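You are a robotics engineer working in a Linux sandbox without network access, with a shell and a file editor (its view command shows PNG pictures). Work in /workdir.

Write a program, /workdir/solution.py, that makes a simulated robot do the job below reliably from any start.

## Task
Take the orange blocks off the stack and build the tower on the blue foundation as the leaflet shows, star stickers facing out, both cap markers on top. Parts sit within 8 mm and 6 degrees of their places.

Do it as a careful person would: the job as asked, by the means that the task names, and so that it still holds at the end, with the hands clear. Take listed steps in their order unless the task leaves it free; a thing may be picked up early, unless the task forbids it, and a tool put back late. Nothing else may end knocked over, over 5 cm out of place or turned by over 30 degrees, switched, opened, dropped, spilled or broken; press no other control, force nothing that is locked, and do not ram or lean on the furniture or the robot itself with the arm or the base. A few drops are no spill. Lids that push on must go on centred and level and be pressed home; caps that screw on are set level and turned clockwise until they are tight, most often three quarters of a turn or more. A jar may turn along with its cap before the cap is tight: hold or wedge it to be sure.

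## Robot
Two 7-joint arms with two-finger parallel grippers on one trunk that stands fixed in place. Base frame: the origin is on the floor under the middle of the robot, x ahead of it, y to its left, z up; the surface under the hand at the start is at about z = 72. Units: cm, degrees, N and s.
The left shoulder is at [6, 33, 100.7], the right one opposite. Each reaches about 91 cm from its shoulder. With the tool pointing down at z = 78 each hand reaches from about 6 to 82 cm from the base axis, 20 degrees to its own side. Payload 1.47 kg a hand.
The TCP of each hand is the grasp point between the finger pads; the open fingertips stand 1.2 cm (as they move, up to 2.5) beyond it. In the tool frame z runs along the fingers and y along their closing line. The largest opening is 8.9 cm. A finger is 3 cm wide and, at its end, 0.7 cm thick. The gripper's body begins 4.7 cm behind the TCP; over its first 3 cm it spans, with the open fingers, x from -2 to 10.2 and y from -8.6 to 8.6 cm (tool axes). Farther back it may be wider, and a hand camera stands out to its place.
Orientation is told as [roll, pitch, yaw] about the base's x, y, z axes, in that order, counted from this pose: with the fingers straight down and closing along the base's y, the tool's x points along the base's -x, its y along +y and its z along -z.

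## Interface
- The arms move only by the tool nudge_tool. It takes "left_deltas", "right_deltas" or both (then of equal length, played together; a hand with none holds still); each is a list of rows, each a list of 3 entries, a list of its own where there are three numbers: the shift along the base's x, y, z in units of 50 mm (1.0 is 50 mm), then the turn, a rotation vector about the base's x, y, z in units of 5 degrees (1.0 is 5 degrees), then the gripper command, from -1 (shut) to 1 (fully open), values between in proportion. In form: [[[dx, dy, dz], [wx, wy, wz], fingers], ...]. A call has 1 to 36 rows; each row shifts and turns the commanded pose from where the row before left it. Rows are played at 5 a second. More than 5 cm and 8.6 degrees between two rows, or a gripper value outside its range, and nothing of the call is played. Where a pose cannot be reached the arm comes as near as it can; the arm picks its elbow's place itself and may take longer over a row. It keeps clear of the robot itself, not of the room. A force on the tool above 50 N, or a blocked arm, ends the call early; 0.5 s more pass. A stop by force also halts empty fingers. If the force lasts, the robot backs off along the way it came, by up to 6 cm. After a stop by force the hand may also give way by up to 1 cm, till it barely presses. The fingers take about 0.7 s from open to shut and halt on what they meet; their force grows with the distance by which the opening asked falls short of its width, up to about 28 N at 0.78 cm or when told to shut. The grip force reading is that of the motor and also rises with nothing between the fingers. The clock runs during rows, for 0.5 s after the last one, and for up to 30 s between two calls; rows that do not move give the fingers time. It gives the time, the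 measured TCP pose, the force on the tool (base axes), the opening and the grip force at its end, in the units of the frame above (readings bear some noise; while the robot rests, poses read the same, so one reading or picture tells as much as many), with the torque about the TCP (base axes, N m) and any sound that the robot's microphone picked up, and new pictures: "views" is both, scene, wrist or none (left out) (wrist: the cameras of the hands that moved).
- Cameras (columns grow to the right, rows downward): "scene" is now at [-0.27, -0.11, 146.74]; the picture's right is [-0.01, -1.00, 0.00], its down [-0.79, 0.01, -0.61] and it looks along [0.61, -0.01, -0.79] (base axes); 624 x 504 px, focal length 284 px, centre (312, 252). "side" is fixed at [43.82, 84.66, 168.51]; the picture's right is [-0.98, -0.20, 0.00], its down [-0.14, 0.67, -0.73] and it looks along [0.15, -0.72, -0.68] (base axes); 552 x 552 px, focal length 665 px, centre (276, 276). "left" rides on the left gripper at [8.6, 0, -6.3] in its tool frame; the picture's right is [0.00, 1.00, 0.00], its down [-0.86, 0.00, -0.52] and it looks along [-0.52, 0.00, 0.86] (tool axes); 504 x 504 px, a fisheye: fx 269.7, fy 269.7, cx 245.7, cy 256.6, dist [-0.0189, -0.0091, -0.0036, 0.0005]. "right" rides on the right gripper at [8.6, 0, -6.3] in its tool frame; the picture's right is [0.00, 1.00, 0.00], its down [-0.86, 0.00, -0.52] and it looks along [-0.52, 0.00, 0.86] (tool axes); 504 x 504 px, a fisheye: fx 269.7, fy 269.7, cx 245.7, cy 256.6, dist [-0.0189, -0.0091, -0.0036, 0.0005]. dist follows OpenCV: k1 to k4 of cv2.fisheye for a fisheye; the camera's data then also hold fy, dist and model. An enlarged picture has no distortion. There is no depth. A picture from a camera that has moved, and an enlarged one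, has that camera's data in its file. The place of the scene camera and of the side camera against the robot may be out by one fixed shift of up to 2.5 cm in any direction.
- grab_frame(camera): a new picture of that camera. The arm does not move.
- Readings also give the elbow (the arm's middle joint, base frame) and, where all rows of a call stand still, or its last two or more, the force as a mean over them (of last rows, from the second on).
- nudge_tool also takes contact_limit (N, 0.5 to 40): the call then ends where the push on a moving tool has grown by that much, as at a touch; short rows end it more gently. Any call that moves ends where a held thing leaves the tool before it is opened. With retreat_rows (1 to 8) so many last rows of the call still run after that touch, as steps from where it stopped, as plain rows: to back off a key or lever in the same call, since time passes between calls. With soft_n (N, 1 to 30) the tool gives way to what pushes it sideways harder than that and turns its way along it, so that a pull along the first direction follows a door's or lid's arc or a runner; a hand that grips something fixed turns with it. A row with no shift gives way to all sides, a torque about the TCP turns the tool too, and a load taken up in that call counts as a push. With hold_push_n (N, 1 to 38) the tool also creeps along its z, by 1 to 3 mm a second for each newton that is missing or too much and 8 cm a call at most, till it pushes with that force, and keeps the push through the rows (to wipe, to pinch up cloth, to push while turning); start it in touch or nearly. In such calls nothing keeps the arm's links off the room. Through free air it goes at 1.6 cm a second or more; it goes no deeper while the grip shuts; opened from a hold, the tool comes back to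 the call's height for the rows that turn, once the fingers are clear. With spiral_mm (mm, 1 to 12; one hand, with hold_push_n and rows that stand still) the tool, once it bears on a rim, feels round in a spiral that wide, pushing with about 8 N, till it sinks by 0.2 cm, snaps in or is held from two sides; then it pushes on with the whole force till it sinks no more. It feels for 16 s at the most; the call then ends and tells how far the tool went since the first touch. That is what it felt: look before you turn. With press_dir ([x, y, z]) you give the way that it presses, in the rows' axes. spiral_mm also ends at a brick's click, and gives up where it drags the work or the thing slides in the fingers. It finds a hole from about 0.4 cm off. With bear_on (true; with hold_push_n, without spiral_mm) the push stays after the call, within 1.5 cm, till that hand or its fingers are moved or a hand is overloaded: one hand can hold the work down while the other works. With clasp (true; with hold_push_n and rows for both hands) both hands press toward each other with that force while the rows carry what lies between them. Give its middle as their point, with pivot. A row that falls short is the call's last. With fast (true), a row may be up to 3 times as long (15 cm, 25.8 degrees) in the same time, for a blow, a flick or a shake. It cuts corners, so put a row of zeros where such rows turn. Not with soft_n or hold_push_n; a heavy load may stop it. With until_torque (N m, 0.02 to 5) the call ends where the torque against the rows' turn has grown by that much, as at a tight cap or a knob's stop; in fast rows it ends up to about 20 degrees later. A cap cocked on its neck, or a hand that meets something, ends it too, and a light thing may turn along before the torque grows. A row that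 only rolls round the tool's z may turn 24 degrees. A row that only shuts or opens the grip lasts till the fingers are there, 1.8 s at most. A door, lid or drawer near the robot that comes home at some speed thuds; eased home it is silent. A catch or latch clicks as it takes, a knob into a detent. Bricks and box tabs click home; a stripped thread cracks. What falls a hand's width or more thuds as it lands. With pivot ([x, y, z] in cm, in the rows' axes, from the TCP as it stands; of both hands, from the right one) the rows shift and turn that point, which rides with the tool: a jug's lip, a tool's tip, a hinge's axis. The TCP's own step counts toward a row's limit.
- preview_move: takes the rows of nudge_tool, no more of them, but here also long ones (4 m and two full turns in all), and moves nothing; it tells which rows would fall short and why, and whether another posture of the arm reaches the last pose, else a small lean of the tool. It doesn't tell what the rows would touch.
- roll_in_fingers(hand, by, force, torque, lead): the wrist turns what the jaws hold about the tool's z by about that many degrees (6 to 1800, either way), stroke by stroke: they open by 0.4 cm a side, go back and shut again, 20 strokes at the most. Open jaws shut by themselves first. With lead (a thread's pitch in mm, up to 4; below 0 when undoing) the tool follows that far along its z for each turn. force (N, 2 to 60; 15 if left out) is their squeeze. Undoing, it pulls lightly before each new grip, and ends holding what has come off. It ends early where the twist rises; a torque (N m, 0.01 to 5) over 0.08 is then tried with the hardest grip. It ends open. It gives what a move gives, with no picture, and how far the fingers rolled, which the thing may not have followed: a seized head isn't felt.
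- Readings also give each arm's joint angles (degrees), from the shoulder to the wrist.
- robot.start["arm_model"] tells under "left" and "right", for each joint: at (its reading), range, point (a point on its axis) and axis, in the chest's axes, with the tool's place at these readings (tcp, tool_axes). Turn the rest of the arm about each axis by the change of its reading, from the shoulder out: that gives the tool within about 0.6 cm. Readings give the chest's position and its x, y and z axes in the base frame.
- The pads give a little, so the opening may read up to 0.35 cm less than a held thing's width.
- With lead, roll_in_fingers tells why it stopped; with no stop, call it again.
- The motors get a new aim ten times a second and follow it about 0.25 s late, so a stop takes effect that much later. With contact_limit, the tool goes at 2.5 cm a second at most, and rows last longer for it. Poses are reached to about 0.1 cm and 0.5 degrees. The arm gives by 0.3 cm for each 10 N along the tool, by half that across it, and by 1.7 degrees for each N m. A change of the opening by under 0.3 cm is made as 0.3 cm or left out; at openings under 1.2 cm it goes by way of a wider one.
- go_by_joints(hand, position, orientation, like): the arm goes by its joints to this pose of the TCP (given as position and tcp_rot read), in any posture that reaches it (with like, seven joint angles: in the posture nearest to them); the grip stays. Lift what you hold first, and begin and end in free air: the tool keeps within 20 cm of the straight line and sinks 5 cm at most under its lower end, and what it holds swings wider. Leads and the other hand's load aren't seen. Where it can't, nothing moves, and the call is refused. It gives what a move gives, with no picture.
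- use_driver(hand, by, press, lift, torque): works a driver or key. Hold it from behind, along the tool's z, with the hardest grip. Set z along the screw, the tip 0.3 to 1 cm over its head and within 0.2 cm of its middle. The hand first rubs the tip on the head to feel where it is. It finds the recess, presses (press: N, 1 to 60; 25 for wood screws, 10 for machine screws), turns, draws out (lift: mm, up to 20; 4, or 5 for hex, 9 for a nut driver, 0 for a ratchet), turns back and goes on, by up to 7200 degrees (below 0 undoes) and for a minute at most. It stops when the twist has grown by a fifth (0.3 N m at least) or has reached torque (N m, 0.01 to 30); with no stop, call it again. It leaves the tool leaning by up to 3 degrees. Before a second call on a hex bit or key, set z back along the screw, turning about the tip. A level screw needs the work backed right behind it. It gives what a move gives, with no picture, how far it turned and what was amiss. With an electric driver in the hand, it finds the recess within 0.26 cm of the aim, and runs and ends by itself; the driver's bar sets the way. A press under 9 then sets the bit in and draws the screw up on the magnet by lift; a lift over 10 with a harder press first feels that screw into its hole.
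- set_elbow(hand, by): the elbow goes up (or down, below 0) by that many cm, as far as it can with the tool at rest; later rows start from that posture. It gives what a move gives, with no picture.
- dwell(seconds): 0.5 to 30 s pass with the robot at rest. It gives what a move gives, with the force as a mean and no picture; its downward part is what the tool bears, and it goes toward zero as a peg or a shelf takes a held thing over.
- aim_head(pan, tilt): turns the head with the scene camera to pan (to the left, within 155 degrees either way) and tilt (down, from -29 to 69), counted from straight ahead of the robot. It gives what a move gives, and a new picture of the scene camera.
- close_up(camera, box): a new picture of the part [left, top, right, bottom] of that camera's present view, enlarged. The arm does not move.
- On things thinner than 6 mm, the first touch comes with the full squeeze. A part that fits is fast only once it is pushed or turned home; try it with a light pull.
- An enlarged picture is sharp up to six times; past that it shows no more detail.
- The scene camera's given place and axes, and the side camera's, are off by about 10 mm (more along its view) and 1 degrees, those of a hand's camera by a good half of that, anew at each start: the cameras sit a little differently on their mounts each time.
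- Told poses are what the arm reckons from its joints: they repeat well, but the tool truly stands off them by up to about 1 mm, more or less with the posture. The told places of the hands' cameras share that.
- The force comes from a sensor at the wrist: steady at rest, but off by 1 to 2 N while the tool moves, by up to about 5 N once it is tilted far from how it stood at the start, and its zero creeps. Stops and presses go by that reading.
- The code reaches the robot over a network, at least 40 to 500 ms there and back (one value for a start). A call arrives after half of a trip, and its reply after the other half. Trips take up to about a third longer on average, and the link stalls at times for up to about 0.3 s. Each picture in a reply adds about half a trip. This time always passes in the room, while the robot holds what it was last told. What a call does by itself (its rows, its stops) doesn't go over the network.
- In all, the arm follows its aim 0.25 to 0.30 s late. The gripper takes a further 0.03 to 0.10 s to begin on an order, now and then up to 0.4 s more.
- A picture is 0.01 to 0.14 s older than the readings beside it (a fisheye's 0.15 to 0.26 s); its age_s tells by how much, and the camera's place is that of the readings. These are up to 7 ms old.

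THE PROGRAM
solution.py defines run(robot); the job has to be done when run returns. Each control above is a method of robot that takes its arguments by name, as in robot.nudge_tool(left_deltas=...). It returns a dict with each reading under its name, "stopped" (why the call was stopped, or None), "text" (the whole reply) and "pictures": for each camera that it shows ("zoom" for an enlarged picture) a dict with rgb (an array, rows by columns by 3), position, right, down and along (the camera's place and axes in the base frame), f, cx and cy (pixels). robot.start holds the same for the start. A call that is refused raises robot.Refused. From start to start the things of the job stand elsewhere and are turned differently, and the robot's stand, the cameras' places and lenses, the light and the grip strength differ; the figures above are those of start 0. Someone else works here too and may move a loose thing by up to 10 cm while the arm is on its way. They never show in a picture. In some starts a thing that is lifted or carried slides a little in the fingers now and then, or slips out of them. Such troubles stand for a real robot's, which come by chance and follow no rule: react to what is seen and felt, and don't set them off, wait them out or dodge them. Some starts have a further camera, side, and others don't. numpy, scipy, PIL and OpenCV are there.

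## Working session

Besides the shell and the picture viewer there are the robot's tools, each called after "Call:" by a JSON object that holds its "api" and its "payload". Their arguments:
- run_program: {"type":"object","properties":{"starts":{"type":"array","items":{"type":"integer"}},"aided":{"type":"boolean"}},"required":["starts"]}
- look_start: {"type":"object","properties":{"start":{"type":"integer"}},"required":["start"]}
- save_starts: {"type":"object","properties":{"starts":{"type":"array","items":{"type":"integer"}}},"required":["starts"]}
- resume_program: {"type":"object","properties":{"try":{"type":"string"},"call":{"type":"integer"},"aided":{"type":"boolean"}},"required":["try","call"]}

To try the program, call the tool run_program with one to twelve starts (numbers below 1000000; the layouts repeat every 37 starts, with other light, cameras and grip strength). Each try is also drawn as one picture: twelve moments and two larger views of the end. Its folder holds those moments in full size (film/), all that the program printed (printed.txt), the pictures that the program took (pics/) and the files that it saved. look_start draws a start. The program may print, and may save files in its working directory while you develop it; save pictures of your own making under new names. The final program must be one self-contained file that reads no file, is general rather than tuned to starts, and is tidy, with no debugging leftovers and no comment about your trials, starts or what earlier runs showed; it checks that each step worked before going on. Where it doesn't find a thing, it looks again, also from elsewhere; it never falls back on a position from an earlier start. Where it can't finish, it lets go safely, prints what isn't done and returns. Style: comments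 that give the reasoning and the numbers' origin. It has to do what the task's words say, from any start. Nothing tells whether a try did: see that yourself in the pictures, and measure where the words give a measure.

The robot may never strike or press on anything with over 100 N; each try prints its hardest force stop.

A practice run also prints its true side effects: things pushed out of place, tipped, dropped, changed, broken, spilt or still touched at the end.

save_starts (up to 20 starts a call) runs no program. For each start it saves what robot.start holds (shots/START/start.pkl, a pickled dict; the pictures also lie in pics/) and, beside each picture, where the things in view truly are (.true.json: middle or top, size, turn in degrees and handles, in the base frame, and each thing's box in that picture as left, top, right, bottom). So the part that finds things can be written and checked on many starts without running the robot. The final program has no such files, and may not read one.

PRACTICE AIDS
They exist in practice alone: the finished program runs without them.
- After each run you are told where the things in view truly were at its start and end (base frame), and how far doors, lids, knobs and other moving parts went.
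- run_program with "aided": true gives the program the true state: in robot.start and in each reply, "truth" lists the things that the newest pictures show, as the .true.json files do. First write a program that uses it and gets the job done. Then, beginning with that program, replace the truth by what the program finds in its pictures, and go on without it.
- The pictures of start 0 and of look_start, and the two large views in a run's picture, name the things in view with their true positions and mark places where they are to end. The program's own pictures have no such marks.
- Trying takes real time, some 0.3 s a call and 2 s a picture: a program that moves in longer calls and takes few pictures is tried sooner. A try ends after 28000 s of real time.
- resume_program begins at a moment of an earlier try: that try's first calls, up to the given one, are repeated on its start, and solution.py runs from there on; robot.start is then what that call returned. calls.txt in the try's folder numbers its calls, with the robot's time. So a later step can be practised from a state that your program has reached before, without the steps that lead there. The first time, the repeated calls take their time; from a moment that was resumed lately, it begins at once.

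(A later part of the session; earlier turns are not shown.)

```bash
cd /workdir && cat src/10_head.py src/20_motion.py
```

```text
"""Builds the leaflet's block tower on the blue foundation.

The blocks are wider than the jaws open, so each is carried by one stud, and each cap by one wall.
Everything is found with the two hand cameras, by fitting the known shapes to the pictures.
Units are cm and degrees; a pose is a 4 x 4 matrix in the base frame.
"""
import collections
import contextlib
import itertools

import cv2
import numpy as np
from scipy import ndimage
from scipy.spatial.transform import Rotation

# Sizes of the kit. A part's frame lies in the middle of its underside, x along its length.
PITCH = 10.3                     # from stud to stud
STUD_HEIGHT = 2.5
STUD_WIDTH = 5.3                 # near its foot, where the pads take it
SOCKET = 6.0                     # the square holes in an underside
CAP_WALL = 0.8
BODY = {'block': (20.3, 10.1, 10.2), 'cap': (8.6, 8.6, 9.4),
        'foundation': (43.7, 23.0, 3.0), 'stack': (43.7, 33.4, 3.0)}
STUD_GRID = {'block': (2, 1), 'cap': (0, 0), 'foundation': (4, 2), 'stack': (4, 3)}
LEAFLET = (19.3, 42.0, 26.5)     # an easel: depth, width, height; its print faces its -x ...
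LEAFLET_LEAN = 30.0              # ... and leans back by this much
PLATE, LAYER = BODY['foundation'][2], BODY['block'][2]
TABLE = 72.0                     # its height, as the task gives it

HANDS = ('left', 'right')
DOWN = np.diag([-1.0, 1.0, -1.0])    # the tool's axes at roll = pitch = yaw = 0


def other_hand(hand):
    return HANDS[hand == HANDS[0]]


class Trouble(Exception):
    """A step did not go as planned; the hand is free again and the step may be tried anew."""


class GiveUp(Exception):
    """The job cannot be finished."""


# ---------------------------------------------------------------- poses

def pose(rotation=np.eye(3), position=(0, 0, 0)):
    T = np.eye(4)
    T[:3, :3], T[:3, 3] = rotation, position
    return T


def turn(vector):
    """The rotation matrix of a rotation vector in degrees."""
    return Rotation.from_rotvec(np.asarray(vector, float), degrees=True).as_matrix()


def turn_vector(matrix):
    return Rotation.from_matrix(matrix).as_rotvec(degrees=True)


def upright(x, y, z, yaw=0.0):
    return pose(turn([0, 0, yaw]), (x, y, z))


def yaw_of(T):
    return np.degrees(np.arctan2(T[1, 0], T[0, 0]))


def tilt_of(T):
    return np.degrees(np.arccos(np.clip(T[2, 2], -1, 1)))


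def inverse(T):
    return np.linalg.inv(T)


def apply(T, points):
    """Points (n x 3) through one pose or a stack of poses."""
    return np.asarray(points) @ np.swapaxes(T[..., :3, :3], -1, -2) + T[..., None, :3, 3]


def shifted(T, offset):
    out = np.array(T, float)
    out[..., :3, 3] += offset
    return out


def raised(T, height):
    return shifted(T, (0, 0, height))


def difference(A, B):
    """The distance and the angle between two poses."""
    return np.linalg.norm(A[:3, 3] - B[:3, 3]), np.linalg.norm(turn_vector(A[:3, :3] @ B[:3, :3].T))


def near(A, B, distance, angle):
    return bool(np.all(np.less(difference(A, B), (distance, angle))))


def between(A, B, share):
    spin = turn_vector(B[:3, :3] @ A[:3, :3].T)
    return pose(turn(share * spin) @ A[:3, :3], A[:3, 3] + share * (B[:3, 3] - A[:3, 3]))


def grid(*axes):
    return np.array(list(itertools.product(*axes)), float).reshape(-1, len(axes))


def wrap(angle, period=360.0):
    return (angle + period / 2) % period - period / 2


# ---------------------------------------------------------------- the things on the table

class Part:
    """A block, cap, plate or the leaflet. A starred block has its sticker on its -y side."""

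    def __init__(self, kind, T, starred=False, plate=None):
        self.kind, self.T, self.starred = kind, T, starred
        self.plate = plate           # the plate that it stands on and would move with
        self.handled = False         # whether it has left the place where it stood at first

    def studs(self):
        """The middles of the studs' feet, in the part's frame."""
        nx, ny = STUD_GRID[self.kind]
        return grid((np.arange(nx) - (nx - 1) / 2) * PITCH, (np.arange(ny) - (ny - 1) / 2) * PITCH,
                    [BODY[self.kind][2]])

    def sockets(self):
        return self.studs() * (1, 1, 0) if self.kind == 'block' else np.zeros((1, 3))

    def astray(self):
        """Whether it neither sits on studs nor stands upright on the table."""
        return self.plate is None and (tilt_of(self.T) > 0.1 or self.T[2, 3] > TABLE + 0.1)

    def boxes(self):
        """The solid as boxes in the part's frame: middles and half sizes, the body first."""
        if self.kind == 'leaflet':
            depth, width, height = LEAFLET
            tops = height * np.arange(1, 7) / 6      # the easel as a staircase that encloses it
            back = (tops - tops[0]) * np.tan(np.radians(LEAFLET_LEAN))
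            half = np.c_[(depth - back) / 2, np.full(6, width / 2), tops / 2]
            return np.c_[back / 2, np.zeros(6), tops / 2], half
        size = np.array(BODY[self.kind])
        studs = self.studs() + (0, 0, STUD_HEIGHT / 2)
        stud = np.array([STUD_WIDTH, STUD_WIDTH, STUD_HEIGHT]) / 2
        return np.vstack([size * (0, 0, 0.5), studs]), np.vstack([size / 2] + [stud] * len(studs))

    def middle(self):
        return apply(self.T, [(0, 0, BODY[self.kind][2] / 2)])[0]

    def skin(self):
        """Points on the body's faces, closer together than a stud is wide, and near the corners of the studs' tops."""
        size = np.array(BODY[self.kind])
        points = grid(*(np.linspace(-0.5, 0.5, int(length / 4.5) + 2) for length in size))
        return np.vstack([(points[abs(points).max(1) == 0.5] + (0, 0, 0.5)) * size,
                          *(self.studs() + corner for corner in grid([-2, 2], [-2, 2], [STUD_HEIGHT]))])

    def pierced_by(self, other):
        """How deep another part reaches into this one's body, other than into a socket or a cap's mouth."""
        points = apply(inverse(self.T) @ other.T, other.skin())
        middle, half = (box[0] for box in self.boxes())
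        hollow = (abs(points[:, None, :2] - self.sockets()[:, :2]).max(2) < SOCKET / 2).any(1)
        hollow &= (points[:, 2] < 2 * STUD_HEIGHT) | (self.kind == 'cap')
        return (half - abs(points - middle)).min(1)[~hollow].max(initial=0)


class Obstacles:
    """Parts as upright prisms that reach down to the table: nothing is ever passed from below."""

    def __init__(self, parts, table, walls):
        self.table, self.walls = table, walls        # the walls' x ahead and y to the right
        rows = []
        for part in parts:
            middles, halves = part.boxes()
            R = part.T[:3, :3]
            level = R[:, np.argmin(abs(R[2, :2]))]            # an axis of the part that lies level
            along = level[:2] / np.linalg.norm(level[:2])
            axes = np.array([[*along, 0], [-along[1], along[0], 0], [0, 0, 1]])
            middles, halves = apply(part.T, middles), halves @ abs(axes @ R).T
            rows += [(*m[:2], *along, *h[:2], m[2] + h[2]) for m, h in zip(middles, halves)]
        self.prisms = np.array(rows, np.float32).reshape(-1, 7)
        self.top = self.prisms[:, 6].max(initial=table)

    def lift_needed(self, points, radii):
        """How far each set of balls (... x n x 3) must rise to be clear; below 0 where it is clear."""
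        points, radii = points.astype(np.float32), np.asarray(radii, np.float32)
        need = self.table + radii - points[..., 2]
        for x, y, cos, sin, half_x, half_y, top in self.prisms:
            dx, dy = points[..., 0] - x, points[..., 1] - y
            out_x = np.maximum(abs(dx * cos + dy * sin) - half_x, 0)
            out_y = np.maximum(abs(dy * cos - dx * sin) - half_y, 0)
            inside = radii ** 2 - out_x ** 2 - out_y ** 2
            need = np.maximum(need, np.where(inside >= 0, top + np.sqrt(abs(inside)) - points[..., 2], -99))
        walled = (points[..., 0] + radii > self.walls[0]) | (points[..., 1] - radii < self.walls[1])
        return np.where(walled, 99, need).max(-1)

    def leave_room(self, part, T):
        """Whether an upright part could stand at a pose with nothing but studs in its way."""
        underside = part.skin()[part.skin()[:, 2] == 0]
        return self.lift_needed(apply(T, underside - 0.8 * np.sign(underside) + (0, 0, STUD_HEIGHT + 0.5)), 0.05) < 0


class World:
    """What is known of the things on the table."""

    def __init__(self):
        self.parts = []
        self.foundation = self.stack = None
        self.walls = (88, -68)       # x ahead and y to the right: at the least, the robot's own elbow room
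        self.surveyed = {}           # each plate's pose, as first measured since it last moved

    def obstacles(self, skip=None):
        if not self.parts:           # nothing is known yet, but nothing of the kit is higher than the leaflet
            return Obstacles([], TABLE + LEAFLET[2] + 1, (88, -90))
        return Obstacles([part for part in self.parts if part is not skip], TABLE, self.walls)

    def note_walls(self):
        """The walls lie beyond everything that has been seen on the table."""
        corners = np.vstack([apply(part.T, middle + half * grid(*[(-1, 1)] * 3))
                             for part in self.parts for middle, half in zip(*part.boxes())])
        self.walls = (max(corners[:, 0].max() + 2.5, self.walls[0]), min(corners[:, 1].min() - 2.5, self.walls[1]))

    def group(self, base):
        """A thing, and all that stands on it."""
        return [base] + [part for part in self.parts if part.plate is base]

    def move(self, base, T):
        change = T @ inverse(base.T)
        for part in self.group(base):
            part.T = change @ part.T

    def unmoved(self, plate):
        return plate in self.surveyed and near(plate.T, self.surveyed[plate], 0.9, 2.5)

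    def covered(self, part):
        """Whether something lies on a part that stands upright."""
        return not part.astray() and not self.obstacles(part).leave_room(part, raised(part.T, BODY[part.kind][2]))

    def clash(self, part, sink=0.0):
        """How deep a part lies in the table or in any other part, once it has sunk by so much."""
        probe = Part(part.kind, raised(part.T, -sink))
        others = [other for other in self.parts if other is not part and other.kind != 'leaflet']
        return max([TABLE - apply(probe.T, probe.skin())[:, 2].min()] +
                   [a.pierced_by(b) for other in others for a, b in ((probe, other), (other, probe))])

    def unlikely(self, part):
        """By how many cm a part lies in something or floats over it, beyond what a fit may be off."""
        return max(self.clash(part) - 0.8, 0) + max(1.2 - self.clash(part, 2.0), 0)

    def seats(self, part):
        """All poses in which free studs would take a part, each as a plate and the pose in its frame."""
        for plate in (self.stack, self.foundation):
            tops = {}                # the highest stud over each stud of the plate
            for other in self.group(plate):
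                if other is not part:
                    relative, blocked = inverse(plate.T) @ other.T, other.kind == 'cap'
                    for x, y, z in apply(relative, other.sockets() if blocked else other.studs()):
                        key = (round(2 * x / PITCH), round(2 * y / PITCH))
                        tops[key] = max(tops.get(key, 0), np.inf if blocked else PLATE + LAYER * round((z - PLATE) / LAYER))
            for a, b in itertools.combinations(tops, 2) if part.kind == 'block' else zip(tops, tops):
                if tops[a] == tops[b] < np.inf and abs(a[0] - b[0]) + abs(a[1] - b[1]) <= 2:
                    for yaw in (0, 90, 180, 270) if a == b else (90, 270) if a[0] == b[0] else (0, 180):
                        yield plate, upright((a[0] + b[0]) * PITCH / 4, (a[1] + b[1]) * PITCH / 4, tops[a], yaw)

    def seat_of(self, part):
        """The plate over whose studs a part sits by its measured pose, if any."""
        for plate in (self.stack, self.foundation):
            gaps = apply(part.T, part.sockets())[:, None, :2] - apply(plate.T, plate.studs())[:, :2]
            if tilt_of(part.T) < 4 and abs(wrap(part.T[2, 3] - TABLE - PLATE, LAYER)) < 1 and \
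                    np.linalg.norm(gaps, axis=2).min(1).max() < 1.2:
                return plate
        return None

    def settle(self, part):
        """Levels a part that sits on studs or stands on the table."""
        (x, y, z), part.plate = part.T[:3, 3], self.seat_of(part)
        if part.plate:
            part.T = upright(x, y, z - wrap(z - TABLE - PLATE, LAYER), yaw_of(part.T))
        elif tilt_of(part.T) < 4 and z < TABLE + 1:
            part.T = upright(x, y, TABLE, yaw_of(part.T))

# ---------------------------------------------------------------- reach and free paths

def fingertip(gap):
    """How far the fingertips stand beyond the TCP: 1.2 cm when open, 2.5 cm when shut, on an arc."""
    return np.interp(gap, [0, 3, 5.3, 7.1, 8.9], [2.5, 2.4, 2.1, 1.75, 1.2])


def body_points(gap):
    """Points on the hull of the hand in the tool frame, taken from pictures of it; the fingers are left out."""
    return np.vstack([grid([-1, 1], [-gap / 2 - 4.1, gap / 2 + 4.1], [-5.6]),       # knuckles
                      grid([-2.1, 2.1], [-4.8, 0, 4.8], [-4.7]),                    # body
                      grid([-2.9, 2.9], [-4.8, 0, 4.8], [-10]),
                      grid([-3.6, 3.6], [-4.5, 0, 4.5], [-14, -18, -22, -27]),      # flange and last link
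                      grid([-5.3], [-2.2, 2.2], [-7.8, -11.4]),                     # the box on its back
                      grid([7.5, 10.2], [-1.4, 1.4], [-6.2, -9.5])])                # camera


def finger_points(gap):
    return grid([-1.5, 1.5], [-gap / 2 - 1.1, 0, gap / 2 + 1.1], [fingertip(gap), -2])


def hand_points(gap):
    return np.vstack([body_points(gap), finger_points(gap)])


def to_coordinates(T):
    """A tool pose as x, y, z, yaw and the two parts of its lean; a carried part stays level as yaw runs."""
    M = T[:3, :3] @ DOWN
    quaternion = Rotation.from_matrix(M).as_quat()
    yaw = wrap(2 * np.degrees(np.arctan2(quaternion[2], quaternion[3])))
    return np.r_[T[:3, 3], yaw, turn_vector(turn([0, 0, -yaw]) @ M)[:2]]


def to_poses(coordinates):
    c = np.atleast_2d(coordinates)
    zero = np.zeros(len(c))
    T = np.tile(np.eye(4), (len(c), 1, 1))
    T[:, :3, :3] = turn(np.c_[zero, zero, c[:, 3]]) @ turn(np.c_[c[:, 4:], zero]) @ DOWN
    T[:, :3, 3] = c[:, :3]
    return T


# Weights that make cm and degrees comparable: a row may take 5 cm or 8.6 degrees.
EFFORT = np.array([1, 1, 1, 0.5, 0.5, 0.5])


def measured(path):
    """The length of a path of coordinates, and a function that gives its points at any distances along it."""
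    run = np.r_[0, np.cumsum(np.linalg.norm(np.diff(path, axis=0) * EFFORT, axis=1) + 1e-6)]
    return run[-1], lambda distance: np.stack([np.interp(distance, run, column) for column in path.T], 1)


def along(path):
    """Poses about 2.5 cm apart along a path of coordinates."""
    length, at = measured(path)
    return to_poses(at(np.linspace(0, length, int(length / 2.5) + 2)))


class Reach:
    """What one arm can reach, from the link lengths in robot.start['arm_model']."""
    SPARE = 0.6          # cm kept from the full stretch
    NEAREST = 22.0       # cm from shoulder to wrist, below which the arm folds onto itself
    TRUNK = 36.0         # nearer than this x, a carried block could swing against the robot's trunk
    ACROSS = 25.0        # a wrist that goes farther past the robot's middle meets the other arm where it is parked
    ROLL_GAP = 18.0      # the last joint stops 5 degrees short of camera-to-shoulder; the rest is for the elbow's swing

    def __init__(self, start, hand):
        self.joints = Joints(start, hand)
        self.shoulder, elbow, wrist = self.joints.points[[1, 3, 5]]
        tool_z, tcp = self.joints.tool[:3, 2], self.joints.tool[:3, 3]
        self.upper, self.fore = np.linalg.norm(elbow - self.shoulder), np.linalg.norm(wrist - elbow)
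        self.behind = (tcp - wrist) @ tool_z                 # the wrist lies this far behind the TCP ...
        self.aside = np.linalg.norm(tcp - wrist - self.behind * tool_z)    # ... and this far off its axis

    def wrist(self, T):
        """The wrist's place nearest the shoulder, and its bearing round the tool's z from the camera."""
        on_axis = T[..., :3, 3] - self.behind * T[..., :3, 2]
        x, y = (np.sum((self.shoulder - on_axis) * T[..., :3, k], -1) for k in (0, 1))
        roll = np.arctan2(y, x)
        side = np.cos(roll)[..., None] * T[..., :3, 0] + np.sin(roll)[..., None] * T[..., :3, 1]
        return on_axis + self.aside * side, np.degrees(roll)

    def spare(self, T):
        """The stretch left at each pose, in cm; below 0 where it is out of reach."""
        wrist, roll = self.wrist(T)
        distance = np.linalg.norm(wrist - self.shoulder, axis=-1)
        spare = self.upper + self.fore - self.SPARE - distance
        across = -wrist[..., 1] * np.sign(self.shoulder[1])
        return np.where((distance > self.NEAREST) & (abs(roll) > self.ROLL_GAP) & (across < self.ACROSS), spare, -99)

    def balls(self, T, points, margin):
        """Balls round the given tool points and along the forearm, with the elbow up."""
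        wrist = self.wrist(T)[0]
        line = wrist - self.shoulder
        distance = np.linalg.norm(line, axis=-1, keepdims=True)
        line = line / distance
        up = np.array([0, 0, 1.0]) - line * line[..., 2:]
        up /= np.linalg.norm(up, axis=-1, keepdims=True)
        along = (self.upper ** 2 - self.fore ** 2 + distance ** 2) / (2 * distance)
        elbow = self.shoulder + along * line + np.sqrt(np.maximum(self.upper ** 2 - along ** 2, 0)) * up
        # The elbow swings as it likes, so only half of its height over the line is counted on.
        elbow = (elbow + self.shoulder + along * line) / 2
        forearm = np.stack([wrist + share * (elbow - wrist) for share in (0, 0.2, 0.4, 0.6, 0.8)], -2)
        radii = np.r_[np.zeros(len(points)), np.full(5, 6.0)] + margin
        return np.concatenate([apply(T, points), forearm], -2), radii

    def clear(self, T, points, obstacles, margin):
        return obstacles.lift_needed(*self.balls(T, points, margin)) <= 0

    def perch(self, T, obstacles):
        """A pose over T, or nearer the shoulder, that is high enough to be left or reached by the joints.

        Such a move may sink by 5 cm, and the fingertips stand 2.5 cm lower still.
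        """
        T = raised(T, max(obstacles.top + 9 - T[2, 3], 0))
        outward = np.r_[T[:2, 3] - self.shoulder[:2], 0]
        radius = np.linalg.norm(outward)
        poses = shifted([T] * 20, np.outer(np.linspace(min(radius, 62), 30, 20) / radius - 1, outward))
        return poses[np.argmax(self.spare(poses) > 2)]

    def routes(self, start, goal, points, obstacles, margin, headroom):
        """Free paths between two poses as rows of coordinates, the plainest first.

        After the straight line come ways that are straight or bent over the ground, and as low as they can be:
        the height follows what has to be passed, plus as much of the headroom as the arm can reach.
        """
        a, b = to_coordinates(start), to_coordinates(goal)
        short = wrap(b[3] - a[3])
        line = np.array([a, np.r_[b[:3], a[3] + short, b[4:]]])
        if (self.spare(along(line)) >= -0.2).all() and self.clear(along(line), points, obstacles, margin + 1).all():
            yield line
        inward = self.shoulder[:2] - (a[:2] + b[:2]) / 2
        inward /= np.linalg.norm(inward)
        timings = ((0, 1), (0.25, 0.75), (0, 0.5), (0.5, 1))          # when along the way the hand turns
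        for bend, spin, (begin, end) in itertools.product((0, 8, 16, 26, -10), (short, short - 360 * np.sign(short)), timings):
            step = np.r_[b[:2] - a[:2], 0, spin, b[4:] - a[4:]]
            s = np.linspace(0, 1, int((np.linalg.norm(step * EFFORT) + 2 * abs(bend)) / 1.5) + 3)
            path = a + np.outer(s, step)
            path[:, 3:] = a[3:] + np.outer(np.clip((s - begin) / (end - begin), 0, 1), step[3:])
            path[:, :2] += np.outer(np.sin(np.pi * s) * bend, inward)
            path[:, 0] = np.maximum(path[:, 0], min(a[0], b[0], self.TRUNK))
            path[:, 2] = min(a[2], b[2])
            path = self._with_heights(path, a[2], b[2], points, obstacles, margin, headroom)
            if path is not None:
                yield path

    def route(self, angles, start, goal, points, obstacles, margin, headroom):
        """The first free path that the arm can follow with ease from this posture, else the best one, or None."""
        best, most = None, -0.1
        for path in itertools.islice(self.routes(start, goal, points, obstacles, margin, headroom), 12):
            room = self.joints.room(angles[None], along(path), obstacles)[0]
            if room > most:
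                best, most = path, room
            if most > 0.5:
                break
        return best

    def _with_heights(self, path, first, last, points, obstacles, margin, headroom):
        T = to_poses(path)
        if (abs(self.wrist(T)[1]) < self.ROLL_GAP).any():
            return None
        need = path[:, 2] + obstacles.lift_needed(*self.balls(T, points, margin))
        need = ndimage.maximum_filter1d(need, 3)          # covers what lies between two samples
        need[[0, -1]] = np.maximum(need[[0, -1]], (first - headroom, last - headroom))
        # Rise once and sink once, with no dips between.
        hull = np.minimum(np.maximum.accumulate(need), np.maximum.accumulate(need[::-1])[::-1])
        for extra in np.linspace(headroom, 0, 4):
            height = hull + extra
            if extra == headroom:                         # with reach to spare, ramps replace the steps
                distance = abs(np.subtract.outer(*[np.arange(len(path))] * 2))
                height = np.maximum(height, (height - 3.0 * distance).max(1))
            height = np.maximum(height, min(first, last))
            out = np.vstack([path[:1], path, path[-1:]])
            out[:, 2] = np.r_[first, max(height[0], first), height[1:-1], max(height[-1], last), last]
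            T = to_poses(out[1:-1])
            if (self.spare(T) >= -0.2).all() and self.clear(T, points, obstacles, margin - 0.3).all():
                return out
        return None


def timed(path, speed):
    """The path cut into calls of at most 34 rows, which speed up and slow down gently and ease round corners."""
    length, at = measured(path)
    gain = 1.0           # cm per row per row: 0.25 m/s^2, far too little to swing a block in the fingers
    for calls in itertools.count(1):
        pieces = []
        for begin, end in itertools.pairwise(np.linspace(0, length, calls + 1)):
            s = np.linspace(begin, end, int((end - begin) / 0.25) + 3)
            kink = np.linalg.norm((at(s - 1.5) + at(s + 1.5) - 2 * at(s)) * EFFORT, axis=1)
            limit = np.minimum(speed, 2.0 / (kink + 1e-6))
            limit[[0, -1]] = min(speed, 0.3)
            v = np.sqrt((limit ** 2 + 2 * gain * abs(s[:, None] - s)).min(1))
            clock = np.r_[0, np.cumsum(2 * np.diff(s) / (v[1:] + v[:-1]))]
            pieces.append(at(np.interp(np.linspace(0, clock[-1], int(clock[-1]) + 2), clock, s)))
        if max(map(len, pieces)) <= 35:
            return [to_poses(piece) for piece in pieces]
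```

```bash
cd /workdir && cat src/40_plan.py
```

```text
# ---------------------------------------------------------------- the leaflet, and how to get a part to its place

class Slot:
    """A place in the tower, in the foundation's frame."""

    def __init__(self, name, kind, x, y, layer, yaw=0, starred=False):
        self.name, self.kind, self.starred = name, kind, starred
        self.T = upright(x * PITCH, y * PITCH, PLATE + layer * LAYER, yaw)
        self.period = 360 if starred else 180 if kind == 'block' else 90      # turns that leave the part the same
        self.part = None

    def holds(self, part):
        """Whether a part sits here, to within the task's 8 mm and 6 degrees."""
        if (part.kind, part.starred) != (self.kind, self.starred) or not part.plate or part.plate.kind != 'foundation':
            return False
        miss = inverse(part.plate.T @ self.T) @ part.T
        return np.linalg.norm(miss[:3, 3]) < 0.8 and abs(wrap(yaw_of(miss), self.period)) < 6


def tower_steps():
    """The leaflet's steps 2 to 6, with x to the right and y to the back. Half a turn leaves the tower the same."""
    return [[Slot(f'step 2, block {n + 1}', 'block', x, 0, 0, 90) for n, x in enumerate((-1.5, -0.5, 0.5, 1.5))],
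            [Slot(f'step 3, block {n + 1}', 'block', x, 0.5, 1) for n, x in enumerate((-1, 1))],
            [Slot(f'step 4, block {n + 1}', 'block', x, -0.5, 1) for n, x in enumerate((-1, 1))],
            [Slot('step 5, back starred block', 'block', 0, 0.5, 2, 180, True),
             Slot('step 5, front starred block', 'block', 0, -0.5, 2, 0, True)],
            [Slot('step 6, back cap', 'cap', -0.5, 0.5, 3), Slot('step 6, front cap', 'cap', 0.5, -0.5, 3)]]


UNSEAT = STUD_HEIGHT + 1.2       # a lift that takes a part off its studs, or the fingers off a part
HOVER = STUD_HEIGHT + 1.7        # where a carried part waits over its place, with room for a slide in the fingers
SWING = 10.0                     # a lift that lets a block, taken lying on its side, swing down under the fingers
FALLEN = 40.0                    # tilted by more than this, a part is first set up again
MARGINS = (1.6, 1.1, 0.6)        # room round a carried part: as planned, and what may be given up on the way
MOST_TRIES = 8                   # a part that so many carries in a row have not set right is left alone
RELAY_COST = 10.0                # a set-down on the way weighs about as much as a very steep lean
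# A way to hold a part: the tool's pose in the part's frame, the shift in it that takes the fingers off,
# and how far the hand goes straight up or down with the part.
GRIP = np.dtype([('T', float, (4, 4)), ('off', float, 3), ('lift', float), ('lean', float), ('width', float), ('opening', float)])


def grips_on(places, depth, leans, width, opening, fallen=False, swings=False):
    """Grips from both sides at some places: poses whose z points out of the part, and x along the closing line.

    The hand may lean about that line. A stud tapers, so a leaning pad bears on it with its lowest corner alone,
    and that corner goes to the place. In a hole the corner goes this deep, and the 3 cm wide finger is centred.
    Each grip comes twice: as the part is taken, and as it is set down, by when it may have swung into line.
    """
    def grip(place, lean, lift):
        R, angle = turn([lean, 0, 0]) @ turn([0, 0, -90]) @ DOWN, np.radians(abs(lean) + 1e-6)
        aside = np.sign(lean) * (depth * np.tan(angle) - min(depth / np.tan(angle), 3 * np.cos(angle))) / 2
        T = place @ pose(R, (0, aside, -depth) - R @ (-1.5 * np.sign(lean), 0, fingertip(width)))
        return T, -5 * T[:3, 2] if fallen else UNSEAT * place[:3, 2], SWING if fallen else lift, lean, width, opening

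    return np.array([[grip(place, lean, UNSEAT), grip(place, 0 if swings else lean, HOVER)] for lean in leans
                     for place in [place @ upright(0, 0, 0, side) for place in places for side in (0, 180)]], GRIP)


# The jaws close along a block's length, so that its weight does not turn it between the pads.
STUDS = [upright(x, 0, LAYER + 0.35) for x in (-PITCH / 2, PITCH / 2)]
WALLS = [upright(0, 0, 0, yaw) @ upright((BODY['cap'][0] - CAP_WALL) / 2, 0, BODY['cap'][2]) for yaw in (0, 90, 180, 270)]
GRIPS = {'block': grips_on(STUDS, 0, (-20, -10, 0, 12, 20, 30, 40, 50, 60), STUD_WIDTH, 7.4),
         'cap': grips_on(WALLS, 2.9, (-20, -10, 0, 10, 20, 30, 40), CAP_WALL, 3.4)}
# A fallen part is taken by whatever faces up or aside: a block on its end across its upper stud, and one that
# lies upside down by the wall between its sockets. A cap just fits between the open jaws, from any side.
ACROSS = grips_on([stud @ upright(0, 0, 0, 90) for stud in STUDS], 0, (-60, -50, 50, 60), STUD_WIDTH, 7.4, True, True)
AROUND = [upright(0, 0, BODY['cap'][2] / 2, yaw) @ pose(turn([roll, 0, 0])) for yaw in (0, 90) for roll in range(0, 360, 20)]
FALLEN_GRIPS = {
    'block': np.vstack([grips_on(STUDS, 0, (-60, -50, -40, -20, 0, 20, 40, 50, 60), STUD_WIDTH, 7.4, True, True),
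                        ACROSS[abs(ACROSS['T'][:, 0, 0, 3]) > PITCH / 2],
                        grips_on([pose(turn([180, 0, 0]))], 2.0, (-50, -40, -20, 0, 20, 40, 50), PITCH - SOCKET, 7.4, True)]),
    'cap': np.vstack([grips_on(WALLS, 2.3, (-55, -40, -25, 0, 25, 40, 55), CAP_WALL, 3.4, True),
                      grips_on(AROUND, -1.0, (0,), BODY['cap'][0], OPEN, True)])}


def stand_off(T, grip):
    """The tool's pose just clear of a part that lies at T."""
    return T @ shifted(grip['T'], grip['off'])


class Spot:
    """Where a part is to be set down: on a plate's studs (pose in the plate's frame) or on the table."""

    def __init__(self, plate, T, slot=None, tip=0.0, roll=0.0):
        self.plate, self.local, self.slot = plate, T, slot
        self.tip = tip               # beyond the arm's reach a block comes in tipped up by this, its near edge first
        self.roll = roll             # a part that is laid on its side is let go this far short, and falls the rest

    def seated(self):
        return self.local if self.plate is None else self.plate.T @ self.local

    def released(self):
        """The pose in which the part is let go. Tipping draws the sockets' far rims in, which is made up for."""
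        edge = upright(-np.sign(self.tip) * BODY['block'][0] / 2, 0, 0)
        return self.seated() @ edge @ pose(turn([self.roll, -self.tip, 0]), (self.tip / 55, 0, 0)) @ inverse(edge)

    def receive(self, part):
        """Notes that the part now sits here. Returns the slot that this fills, if any."""
        part.T, part.plate, part.handled = self.seated(), self.plate, True
        if self.slot:
            self.slot.part = part
        return self.slot


class Carry:
    """One hand takes one part, in one grip, to one spot."""

    def __init__(self, hand, part, grips, spot):
        self.hand, self.part, self.spot = hand, part, spot
        self.grip, self.hold = grips
        self.rough = self.grip['lift'] == SWING      # then it is not known just how the part hangs, or how it will lie
        self.posture = None          # the joint angles to begin with, at the perch over the part


class Planner:
    def __init__(self, world, reach):
        self.world, self.reach = world, reach
        self.steps = tower_steps()
        self.slots = [slot for step in self.steps for slot in step]
        # Each part's carries since it was last set down exactly; another grip or the other hand is then preferred.
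        self.tried = collections.defaultdict(list)

    def recount(self):
        for slot in self.slots:
            slot.part = next((part for part in self.world.parts if slot.holds(part)), None)

    def open_step(self):
        return next((step for step in self.steps if not all(slot.part for slot in step)), None)

    def loose(self, kind):
        """The parts of a kind that are not yet in the tower."""
        return [part for part in self.world.parts if part.kind == kind and part not in [slot.part for slot in self.slots]]

    # ---- one carry

    def sidestep(self, part, T):
        """A small shift away from the parts that stand right beside this pose, to go up or down clear of them."""
        away = np.zeros(2)
        size = np.array(BODY[part.kind][:2]) / 2
        for other in self.world.parts if tilt_of(T) < 30 else ():
            if other is not part and other.kind in GRIPS and abs(other.T[2, 3] - T[2, 3]) < LAYER / 2:
                relative = inverse(T) @ other.T
                gap = abs(relative[:2, 3]) - size - abs(relative[:2, :2]) @ BODY[other.kind][:2] / 2
                if gap.max() < 1.5 and gap.min() < -2:
                    away[gap.argmax()] -= np.sign(relative[gap.argmax(), 3])
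        return np.r_[T[:2, :2] @ np.sign(away) * 1.6, 0]

    def strain(self, hand, part, grips, T, obstacles):
        """For each grip, how near the arm is to its full stretch with the part at pose T; infinite where it won't do."""
        reach, tools, off = self.reach[hand], T @ grips['T'], stand_off(T, grips)
        over = shifted(tools, np.outer(grips['lift'], (0, 0, 1)))
        spare = np.min([reach.spare(poses) for poses in (tools, off, over, shifted(over, self.sidestep(part, T)))], 0)
        good = (spare >= 0) & (tools[:, 2, 2] < -0.3)
        for poses, opening in itertools.product((tools, off) if tilt_of(T) > 5 else (tools,), set(grips['opening'])):
            some = good & (grips['opening'] == opening)
            if some.any():
                good[some] = (reach.clear(poses[some], body_points(opening), obstacles, 0.8) &
                              reach.clear(poses[some], finger_points(opening), obstacles, 0.1))
        return np.where(good, np.maximum(3 - spare, 0), np.inf)

    def errand(self, carry, held, spot):
        """For a part held at this pose in the tool frame: the hover beside the spot, the load's hull, the obstacles."""
        part, hold = carry.part, carry.hold
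        hover = shifted(spot.released() @ inverse(held), self.sidestep(part, spot.seated()) + (0, 0, hold['lift']))
        hull = [apply(T, part.skin()) for T in ([held, inverse(carry.grip['T'])] if carry.rough else [held])]
        return hover, np.vstack([hand_points(hold['width']), *hull]), self.world.obstacles(part)

    def options(self, part, T, spots):
        """Carries of the part from pose T to any of the spots, as (cost, carry), the cheapest first."""
        grips, obstacles, found = (GRIPS if tilt_of(T) < FALLEN else FALLEN_GRIPS)[part.kind], self.world.obstacles(part), []
        # A block that comes in tipped leans over its near end, so nothing may stand there.
        ends = grid([-BODY['block'][0] / 2, BODY['block'][0] / 2], [0], [LAYER])
        spots = [spot for spot in spots if not spot.plate or (obstacles.leave_room(part, spot.seated()) and (
            not spot.tip or obstacles.lift_needed(apply(spot.released(), ends), 0.05) < 0))]
        # A lean toward the camera's side brings it near to things, and a steep one leaves the pads little hold.
        lean = grips['lean'][:, 0]
        awkward = np.where(lean < 0, 2 - lean / 5, (lean > 0) * 1.5 + lean / 12 + (lean > 50) * 6)
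        for hand in HANDS if len(self.tried[part]) < MOST_TRIES else ():
            taking = awkward + self.strain(hand, part, grips[:, 0], T, obstacles)
            taking += sum(1 + 1 * (grips['width'][:, 0] == carry.grip['width']) + 3 * (grips[:, 0] == carry.grip)
                          for carry in self.tried[part] if carry.hand == hand)
            usable, taking = grips[np.isfinite(taking)], taking[np.isfinite(taking)]
            for spot in spots if len(usable) else ():
                goal = spot.released()
                cost = taking + self.strain(hand, part, usable[:, 1], goal, obstacles) + 1.5 * abs(spot.tip) + 10 * bool(spot.tip)
                rolls = self.reach[hand].wrist(np.array([T, goal]) @ usable['T'])[1] % 360
                cost = cost + abs(rolls[:, 1] - rolls[:, 0]) / 60 + np.linalg.norm(goal[:2, 3] - T[:2, 3]) / 25
                found += [(cost[k], Carry(hand, part, usable[k], spot)) for k in np.flatnonzero(np.isfinite(cost))]
        return sorted(found, key=lambda option: option[0])

    def works(self, carry, T):
        """Whether the arm gets through the whole carry, from its perch before to its perch after, in some posture."""
        reach, grip, hold, goal = self.reach[carry.hand], carry.grip, carry.hold, carry.spot.released()
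        hover, hull, obstacles = self.errand(carry, inverse(hold['T']), carry.spot)
        grasp, release = T @ grip['T'], goal @ hold['T']
        lifted = shifted(grasp, self.sidestep(carry.part, T) + (0, 0, grip['lift']))
        ways = [next(reach.routes(reach.perch(P, self.world.obstacles()), off, hand_points(grip['opening']), obstacles, 1.0, 3.0), None)
                for P, off in ((grasp, stand_off(T, grip)), (raised(release, 9), stand_off(goal, hold)))]
        if ways[0] is None or ways[1] is None:
            return False
        for path in itertools.islice(reach.routes(lifted, hover, hull, obstacles, MARGINS[0], 1.5), 0, 12, 4):
            chain = np.vstack([along(ways[0]), [grasp], along(path), [release], along(ways[1][::-1])])
            carry.posture, room = reach.joints.posture(chain, obstacles)
            if room > 0.3:
                return True
        return False

    def best(self, part, T, spots):
        """The cheapest carry that also has a free path, with its cost. Past the first few, only some are tried."""
        options = self.options(part, T, spots)
        return next(((cost, carry) for cost, carry in options[:8] + options[8::len(options) // 12 + 1] if self.works(carry, T)),
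                    (np.inf, None))

    # ---- places to set a part down

    def goals(self, slot, tips=(0,)):
        return [Spot(self.world.foundation, slot.T @ upright(0, 0, 0, yaw), slot, tip)
                for yaw in range(0, 360, slot.period) for tip in tips]

    def resting_spots(self, part):
        """Free studs where a part can wait, other than a place that the leaflet keeps for a part to come."""
        kept = [self.world.foundation.T @ slot.T for slot in self.slots]
        return [Spot(plate, T) for plate, T in self.world.seats(part)
                if min(difference(plate.T @ T, other)[0] for other in kept + [part.T]) > 1]

    def flat_spots(self, part, roll=0, yaws=range(0, 360, 45)):
        """Free places on the table. A part that is rolled about its length may also lie on the stack's studs.

        The table stands square to the robot, so it surely fills the rectangle round the plates and the middles of
        the other things on it. A part's middle is kept 3 cm inside that, and its sides 2 cm from other things.
        """
        world, (middle, half) = self.world, (box[0] for box in part.boxes())
        feet = np.vstack([apply(other.T, other.skin()) if other in (world.stack, world.foundation) else other.T[:3, 3]
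                          for other in world.parts if other.plate is None and not other.astray()])
        places = np.array([upright(x, y, 0, yaw) for x, y, yaw in
                           grid(*map(np.arange, feet.min(0)[:2] + 3, feet.max(0)[:2] - 3, (4, 4)), yaws)])
        poses = places @ pose(turn([roll, 0, 0])) @ upright(*-middle)
        points = apply(poses, part.skin())
        highest = world.obstacles(part).lift_needed(points * (1, 1, 0), 2.0) - 2.0
        bearers = Obstacles(world.group(world.stack) if roll else [], TABLE, world.walls)
        quarters = grid([-1, 1], [-1, 1], [0])[:, None] * grid([0.3, 0.55, 0.8], [0.6, 0.85], [0]) * half
        ground = bearers.lift_needed(apply(places[:, None], quarters), 0.0).min(1)       # each quarter must be borne
        return [Spot(None, raised(T, height - points[..., 2].min()), roll=25 * np.sign(roll))
                for T, height in zip(poses[ground > highest - 0.3], ground[ground > highest - 0.3])]

    def refuges(self, carry, origin):
        """Spots where a hand could get rid of its load: where it came from, or else the nearest."""
        part = carry.part
        spots = sorted(self.resting_spots(part) + self.flat_spots(part), key=lambda spot: np.dot(difference(spot.seated(), part.T), (1, 0.2)))
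        return (spot for spot in origin + spots if self.within_reach(carry, spot))

    def within_reach(self, carry, spot):
        obstacles = self.world.obstacles(carry.part)
        return np.isfinite(self.strain(carry.hand, carry.part, np.array([carry.hold]), spot.released(), obstacles)[0])

    # ---- the order of the work

    def plan(self, parts, slot):
        """The first carry on the cheapest way of getting any of the parts into the slot, with that way's cost."""
        for tips in ((0,), (4, -4, 8, -8, 12, -12, 16, -16, 20, -20))[:2 if slot.kind == 'block' else 1]:
            spots = self.goals(slot, tips)
            cost, carry = min((self.best(part, part.T, spots) for part in parts), key=lambda option: option[0])
            relays = []
            for part in parts if cost > RELAY_COST + 5 + 1.5 * tips[0] else ():
                for rest in self.resting_spots(part):
                    second = self.options(part, rest.seated(), spots)
                    first = self.options(part, part.T, [rest]) if second else []
                    if first:
                        relays.append((first[0][0] + second[0][0] + RELAY_COST, part, rest))
            for estimate, part, rest in sorted(relays, key=lambda relay: relay[0])[:10]:
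                if estimate < cost:
                    first, second = self.best(part, part.T, [rest]), self.best(part, rest.seated(), spots)
                    if first[0] + second[0] + RELAY_COST < cost:
                        cost, carry = first[0] + second[0] + RELAY_COST, first[1]
            if carry:
                break
        return cost, carry

    def fill(self, slot):
        """The plan for a slot. Parts that were moved before go first, then the stack from the top."""
        rank = {part: 99 if part.plate is not self.world.stack or part.handled else round(part.T[2, 3] / LAYER)
                for part in self.loose(slot.kind)
                if part.starred == slot.starred and not part.astray() and not self.world.covered(part)}
        for level in sorted(set(rank.values()), reverse=True):
            cost, carry = self.plan([part for part in rank if rank[part] == level], slot)
            if carry:
                return cost, carry
        return np.inf, None

    @contextlib.contextmanager
    def in_thought(self):
        """Whatever is done to the world and the slots in here is undone again."""
        parts = list(self.world.parts)
        saved = [(thing, dict(vars(thing))) for thing in parts + self.slots]
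        try:
            yield
        finally:
            self.world.parts = parts
            for thing, state in saved:
                vars(thing).update(state)

    def rehearse(self, order):
        """What it would cost to fill these slots in this order."""
        total = 0.0
        with self.in_thought():
            for slot in order:
                for _ in range(3):
                    cost, carry = self.fill(slot)
                    if carry is None or carry.spot.receive(carry.part):
                        break
                    total += RELAY_COST + 5
                total += min(cost, 100)
        return total

    def rescue(self):
        """A carry that brings a cap out from where the finished tower would hide it, if there is such a cap."""
        goals = [goal for slot in self.slots if slot.kind == 'cap' and not slot.part for goal in self.goals(slot)]
        for cap in [cap for cap in self.loose('cap') if not cap.astray()]:
            spots = []
            with self.in_thought():
                self.world.parts += [Part('block', self.world.foundation.T @ slot.T) for slot in self.slots
                                     if slot.kind == 'block' and not slot.part]
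                if self.best(cap, cap.T, goals)[1] is None:
                    spots = [(self.best(cap, spot.seated(), goals)[0], spot) for spot in self.flat_spots(cap, yaws=[0])]
            for cost, spot in sorted(spots, key=lambda option: option[0]):
                turned = [Spot(None, spot.local @ upright(0, 0, 0, yaw)) for yaw in (0, 90, 180, 270)]
                carry = self.best(cap, cap.T, turned)[1] if np.isfinite(cost) else None
                if carry:
                    return carry
        return None

    def tidy(self, part, slot):
        """A carry for a part that lies astray or in the tower's way: into the slot if it belongs there, else aside.

        A fallen part that can't be set up at once is first laid on its side, where a hand can then get at its top.
        """
        fits = (part.kind, part.starred) == (slot.kind, slot.starred) and tilt_of(part.T) < FALLEN
        carry = self.plan([part], slot)[1] if fits else None
        studs = [spot for spot in self.resting_spots(part) if spot.plate is self.world.stack]
        carry = carry or self.best(part, part.T, studs + self.flat_spots(part))[1]
        if carry or tilt_of(part.T) < FALLEN:
            return carry
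        grips, obstacles = FALLEN_GRIPS[part.kind][:, 0], self.world.obstacles(part)
        from_top = grips[grips['T'][:, 2, 2] < 0]
        return self.best(part, part.T, [
            spot for spot in self.flat_spots(part, 90) + self.flat_spots(part, -90)
            if any((self.strain(hand, part, from_top, spot.seated(), obstacles) == 0).sum() > 2 for hand in HANDS)])[1]

    def next_carry(self):
        """What to do next, in the leaflet's order; None if the tower stands or no way is found."""
        step = self.open_step()
        if step is None:
            return None
        if not any(slot.part for slot in step) and self.rehearse(step[::-1]) < self.rehearse(step):
            step.reverse()
        slot = next(slot for slot in step if not slot.part)
        strays = [part for kind in GRIPS for part in self.loose(kind)
                  if (part.astray() or part.plate is self.world.foundation) and not self.world.covered(part)]
        for part in sorted(strays, key=lambda part: -part.middle()[2]):
            carry = self.tidy(part, slot)
            if carry:
                return carry
        return (slot.kind == 'block' and self.rescue()) or self.fill(slot)[1]
```

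```bash
cd /workdir && cat src/22_joints.py src/25_arm.py
```

```text
class Joints:
    """An arm's joints, from robot.start['arm_model'], to foresee what posture a path will leave it in.

    The arm follows rows with the least joint motion, so its posture depends on the whole way it has come.
    """

    def __init__(self, start, hand):
        model = start['arm_model'][hand]
        chest = pose(np.array(start['chest axes']).T, start['chest position'])
        self.rest, self.range = np.array(model['at']), np.array(model['range'])
        self.points = apply(chest, model['point'])
        self.axes = np.array(model['axis']) @ chest[:3, :3].T
        self.axes /= np.linalg.norm(self.axes, axis=1, keepdims=True)
        self.tool = chest @ pose(Rotation.from_matrix(np.array(model['tool_axes']).T).as_matrix(), model['tcp'])
        self.twists = np.zeros((7, 4, 4))
        self.twists[:, :3, :3] = np.cross(np.eye(3), self.axes[:, None])
        self.twists[:, :3, 3] = np.cross(self.points, self.axes)

    def forward(self, angles):
        """The tool's pose, and each joint's point and axis, for one set of angles or a stack of them."""
        change = np.radians(angles - self.rest)[..., None, None]
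        links = np.eye(4) + np.sin(change) * self.twists + (1 - np.cos(change)) * (self.twists @ self.twists)
        for k in range(1, 7):
            links[..., k, :, :] = links[..., k - 1, :, :] @ links[..., k, :, :]
        points = (links[..., :3, :3] @ self.points[..., None])[..., 0] + links[..., :3, 3]
        return links[..., 6, :, :] @ self.tool, points, (links[..., :3, :3] @ self.axes[..., None])[..., 0]

    def toward(self, angles, goals, free=np.ones(7)):
        """One step of least joint motion (in metres and radians, as the arm weighs them) for a stack of postures."""
        T, points, axes = self.forward(angles)
        miss = np.c_[(goals[..., :3, 3] - T[:, :3, 3]) / 100,
                     np.radians(turn_vector(goals[..., :3, :3] @ T[:, :3, :3].swapaxes(1, 2)))]
        effect = np.concatenate([np.cross(axes, T[:, None, :3, 3] - points) / 100, axes], -1) * free[:, None]
        step = np.degrees(effect @ np.linalg.solve(effect.swapaxes(1, 2) @ effect + 1e-5 * np.eye(6), miss[..., None]))[..., 0]
        return angles + step / np.maximum(abs(step).max(1, keepdims=True) / 20, 1)

    def postures(self, T, swings):
        """Postures that reach a pose with the elbow up, swung aside by each of these angles of the third joint."""
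        x, y = (T[:3, 3] - 20 * T[:3, 2] - self.points[0])[:2]           # about where the wrist is
        heading, mirror = np.degrees(np.arctan2(y, x)), np.sign(self.axes[0, 2])
        roll = wrap(heading - to_coordinates(T)[3] + 180)
        angles = np.array([(mirror * heading, 10, swing, 100, 0, 70, mirror * roll) for swing in swings])
        for _ in range(20):
            angles = self.toward(angles, T, np.array([1, 1, 0, 1, 1, 1, 1.0]))
        return wrap(angles)

    def balls(self, angles):
        """Balls round the elbow, forearm and wrist. The housings stand out 10 cm along their joints' axes."""
        _, points, axes = self.forward(angles)
        elbow, wrist = points[..., 3, :], points[..., 5, :]
        tube = wrist + np.sum((elbow - wrist) * axes[..., 4, :], -1, keepdims=True) * axes[..., 4, :]
        balls = [wrist + share * (end - wrist) for end in (elbow, tube) for share in (0.2, 0.4, 0.6, 0.8)]
        balls += [point + side * axes[..., joint, :] for side in (-4, 4)
                  for point, joint in ((elbow, 3), (0.75 * elbow + 0.25 * wrist, 3), (wrist, 5), (0.8 * wrist + 0.2 * tube, 5))]
        return np.stack(balls, -2), np.full(len(balls), 6.0)

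    def clear_between(self, first, last, obstacles):
        """Whether the hand and the links pass clear of things as all joints turn evenly between two postures."""
        angles = np.linspace(first, last, 25)[3:]          # wherever the arm is now, it may leave
        hand = apply(self.forward(angles)[0], hand_points(OPEN))
        return max(obstacles.lift_needed(hand, 1.5).max(), obstacles.lift_needed(*self.balls(angles)).max()) < 0

    def room(self, starts, poses, obstacles):
        """How freely the arm gets along closely spaced poses from each posture: 1 is ample, below 0 it fails."""
        angles = [starts]
        for T in poses:
            angles.append(self.toward(self.toward(angles[-1], T), T))
        angles = np.array(angles[1:])
        ends = np.minimum(angles - self.range[:, 0], self.range[:, 1] - angles).min((0, 2))
        miss = np.linalg.norm(self.forward(angles)[0][..., :3, 3] - poses[:, None, :3, 3], axis=-1).max(0)
        whirl = abs(np.diff(angles[..., ::2], axis=0)).max((0, 2))     # large near a singular posture
        clearance = -obstacles.lift_needed(*self.balls(angles)).max(0)
        return np.min([(ends - 3) / 15, (0.8 - miss) / 0.5, (20 - whirl) / 10, clearance / 4, np.ones(len(ends))], 0)

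    def posture(self, poses, obstacles):
        """The best posture from which to go along these poses, and its room."""
        swings = np.arange(-60, 61, 15)
        starts = self.postures(poses[0], swings)
        room = self.room(starts, poses, obstacles)
        best = np.argmax(room - abs(swings) / 300)
        return starts[best], room[best]


# ---------------------------------------------------------------- moving an arm

OPEN = 8.9                       # the largest opening of the jaws
BRISK, STEADY, SLOW = 4.0, 3.0, 0.8      # cm per row: empty, carrying, and close to things


class Arm:
    """One arm, with its latest readings."""

    def __init__(self, robot, hand):
        self.robot, self.hand, self.reach = robot, hand, Reach(robot.start, hand)
        self.load = self.held = None     # the part in the fingers, and its pose in the tool frame
        self.note(robot.start)
        self.aim = self.T            # the commanded pose, from which the next rows count
        self.opening = OPEN          # the commanded opening

    def note(self, reply):
        tilt = Rotation.from_euler('xyz', reply[f'{self.hand}_tcp_rot'], degrees=True).as_matrix()
        self.T = pose(tilt @ DOWN, reply[f'{self.hand}_position'])
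        self.gap = reply[f'{self.hand}_finger_gap']
        self.angles = np.array(reply[f'{self.hand}_joint angles'], float)
        if self.load:
            self.load.T = self.T @ self.held

    def settle(self, aim):
        """The tool scatters round its aim by 0.1 cm and 0.5 degrees; only a clear miss is taken over in full."""
        distance, angle = difference(aim, self.T)
        self.aim = between(aim, self.T, 1.0 if distance > 0.5 or angle > 2 else 0.25)

    def play(self, poses, **options):
        """One call through the given poses. Returns why it was stopped, or None."""
        poses = [self.aim, *poses]
        fingers = float(np.clip(2 * self.opening / OPEN - 1, -1, 1))
        rows = [[((B[:3, 3] - A[:3, 3]) / 5).tolist(), (turn_vector(B[:3, :3] @ A[:3, :3].T) / 5).tolist(), fingers]
                for A, B in itertools.pairwise(poses)]
        reply = self.robot.nudge_tool(**{f'{self.hand}_deltas': rows}, **options)
        self.note(reply)
        aim = poses[-1]
        if reply['stopped']:         # the command then stays where the tool got to on its way
            passed = [between(A, B, share) for A, B in itertools.pairwise(poses) for share in np.linspace(0, 1, 9)]
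            aim = min(passed, key=lambda P: np.dot(difference(P, self.T), (1, 0.3)))
        self.settle(aim)
        if self.load and (self.gap < CAP_WALL / 2 or 'left the tool' in (reply['stopped'] or '')):
            kind, self.load = self.load.kind, None
            raise Trouble(f'a {kind} slipped out of the {self.hand} hand')
        return reply['stopped']

    def through(self, poses):
        """One call through free air."""
        stopped = self.play(poses)
        if stopped:
            raise Trouble(f'the {self.hand} arm was stopped: {stopped}')
        distance, angle = difference(self.T, poses[-1])
        if distance > 1.5 or angle > 4:
            raise Trouble(f'the {self.hand} arm fell short by {distance:.1f} cm and {angle:.0f} degrees')

    def follow(self, path, speed):
        for piece in timed(path, speed):
            self.through(piece[1:])

    def swing(self, angles):
        """Goes by the joints to a posture. Returns whether it got there."""
        goal = self.reach.joints.forward(angles)[0]
        try:
            reply = self.robot.go_by_joints(
                hand=self.hand, position=goal[:3, 3].tolist(), like=angles.tolist(),
                orientation=Rotation.from_matrix(goal[:3, :3] @ DOWN).as_euler('xyz', degrees=True).tolist())
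        except self.robot.Refused:
            return False
        self.note(reply)
        self.settle(goal)
        return not reply['stopped']

    def legs(self, goals, step):
        """Poses along straight legs from the commanded pose through the goals."""
        poses = []
        for A, B in itertools.pairwise([self.aim, *goals]):
            count = int(max(np.multiply(difference(A, B), (1, 0.5))) / step) + 1
            poses += [between(A, B, k / count) for k in range(1, count + 1)]
        return poses if len(poses) <= 36 else self.legs(goals, 1.2 * step)

    def feel(self, goals, force):
        """Goes through nearby poses and stops at a touch of that force. Returns why it stopped, or None."""
        return self.play(self.legs(goals, 0.45), contact_limit=force)     # guarded rows go 0.5 cm at most

    def glide(self, goals, speed=SLOW):
        """Goes through nearby poses in free air."""
        self.through(self.legs(goals, speed))

    def jaws(self, opening):
        self.opening = opening
        self.play([self.aim] * 2)    # the first row lasts till the fingers are there, the second lets them settle
```

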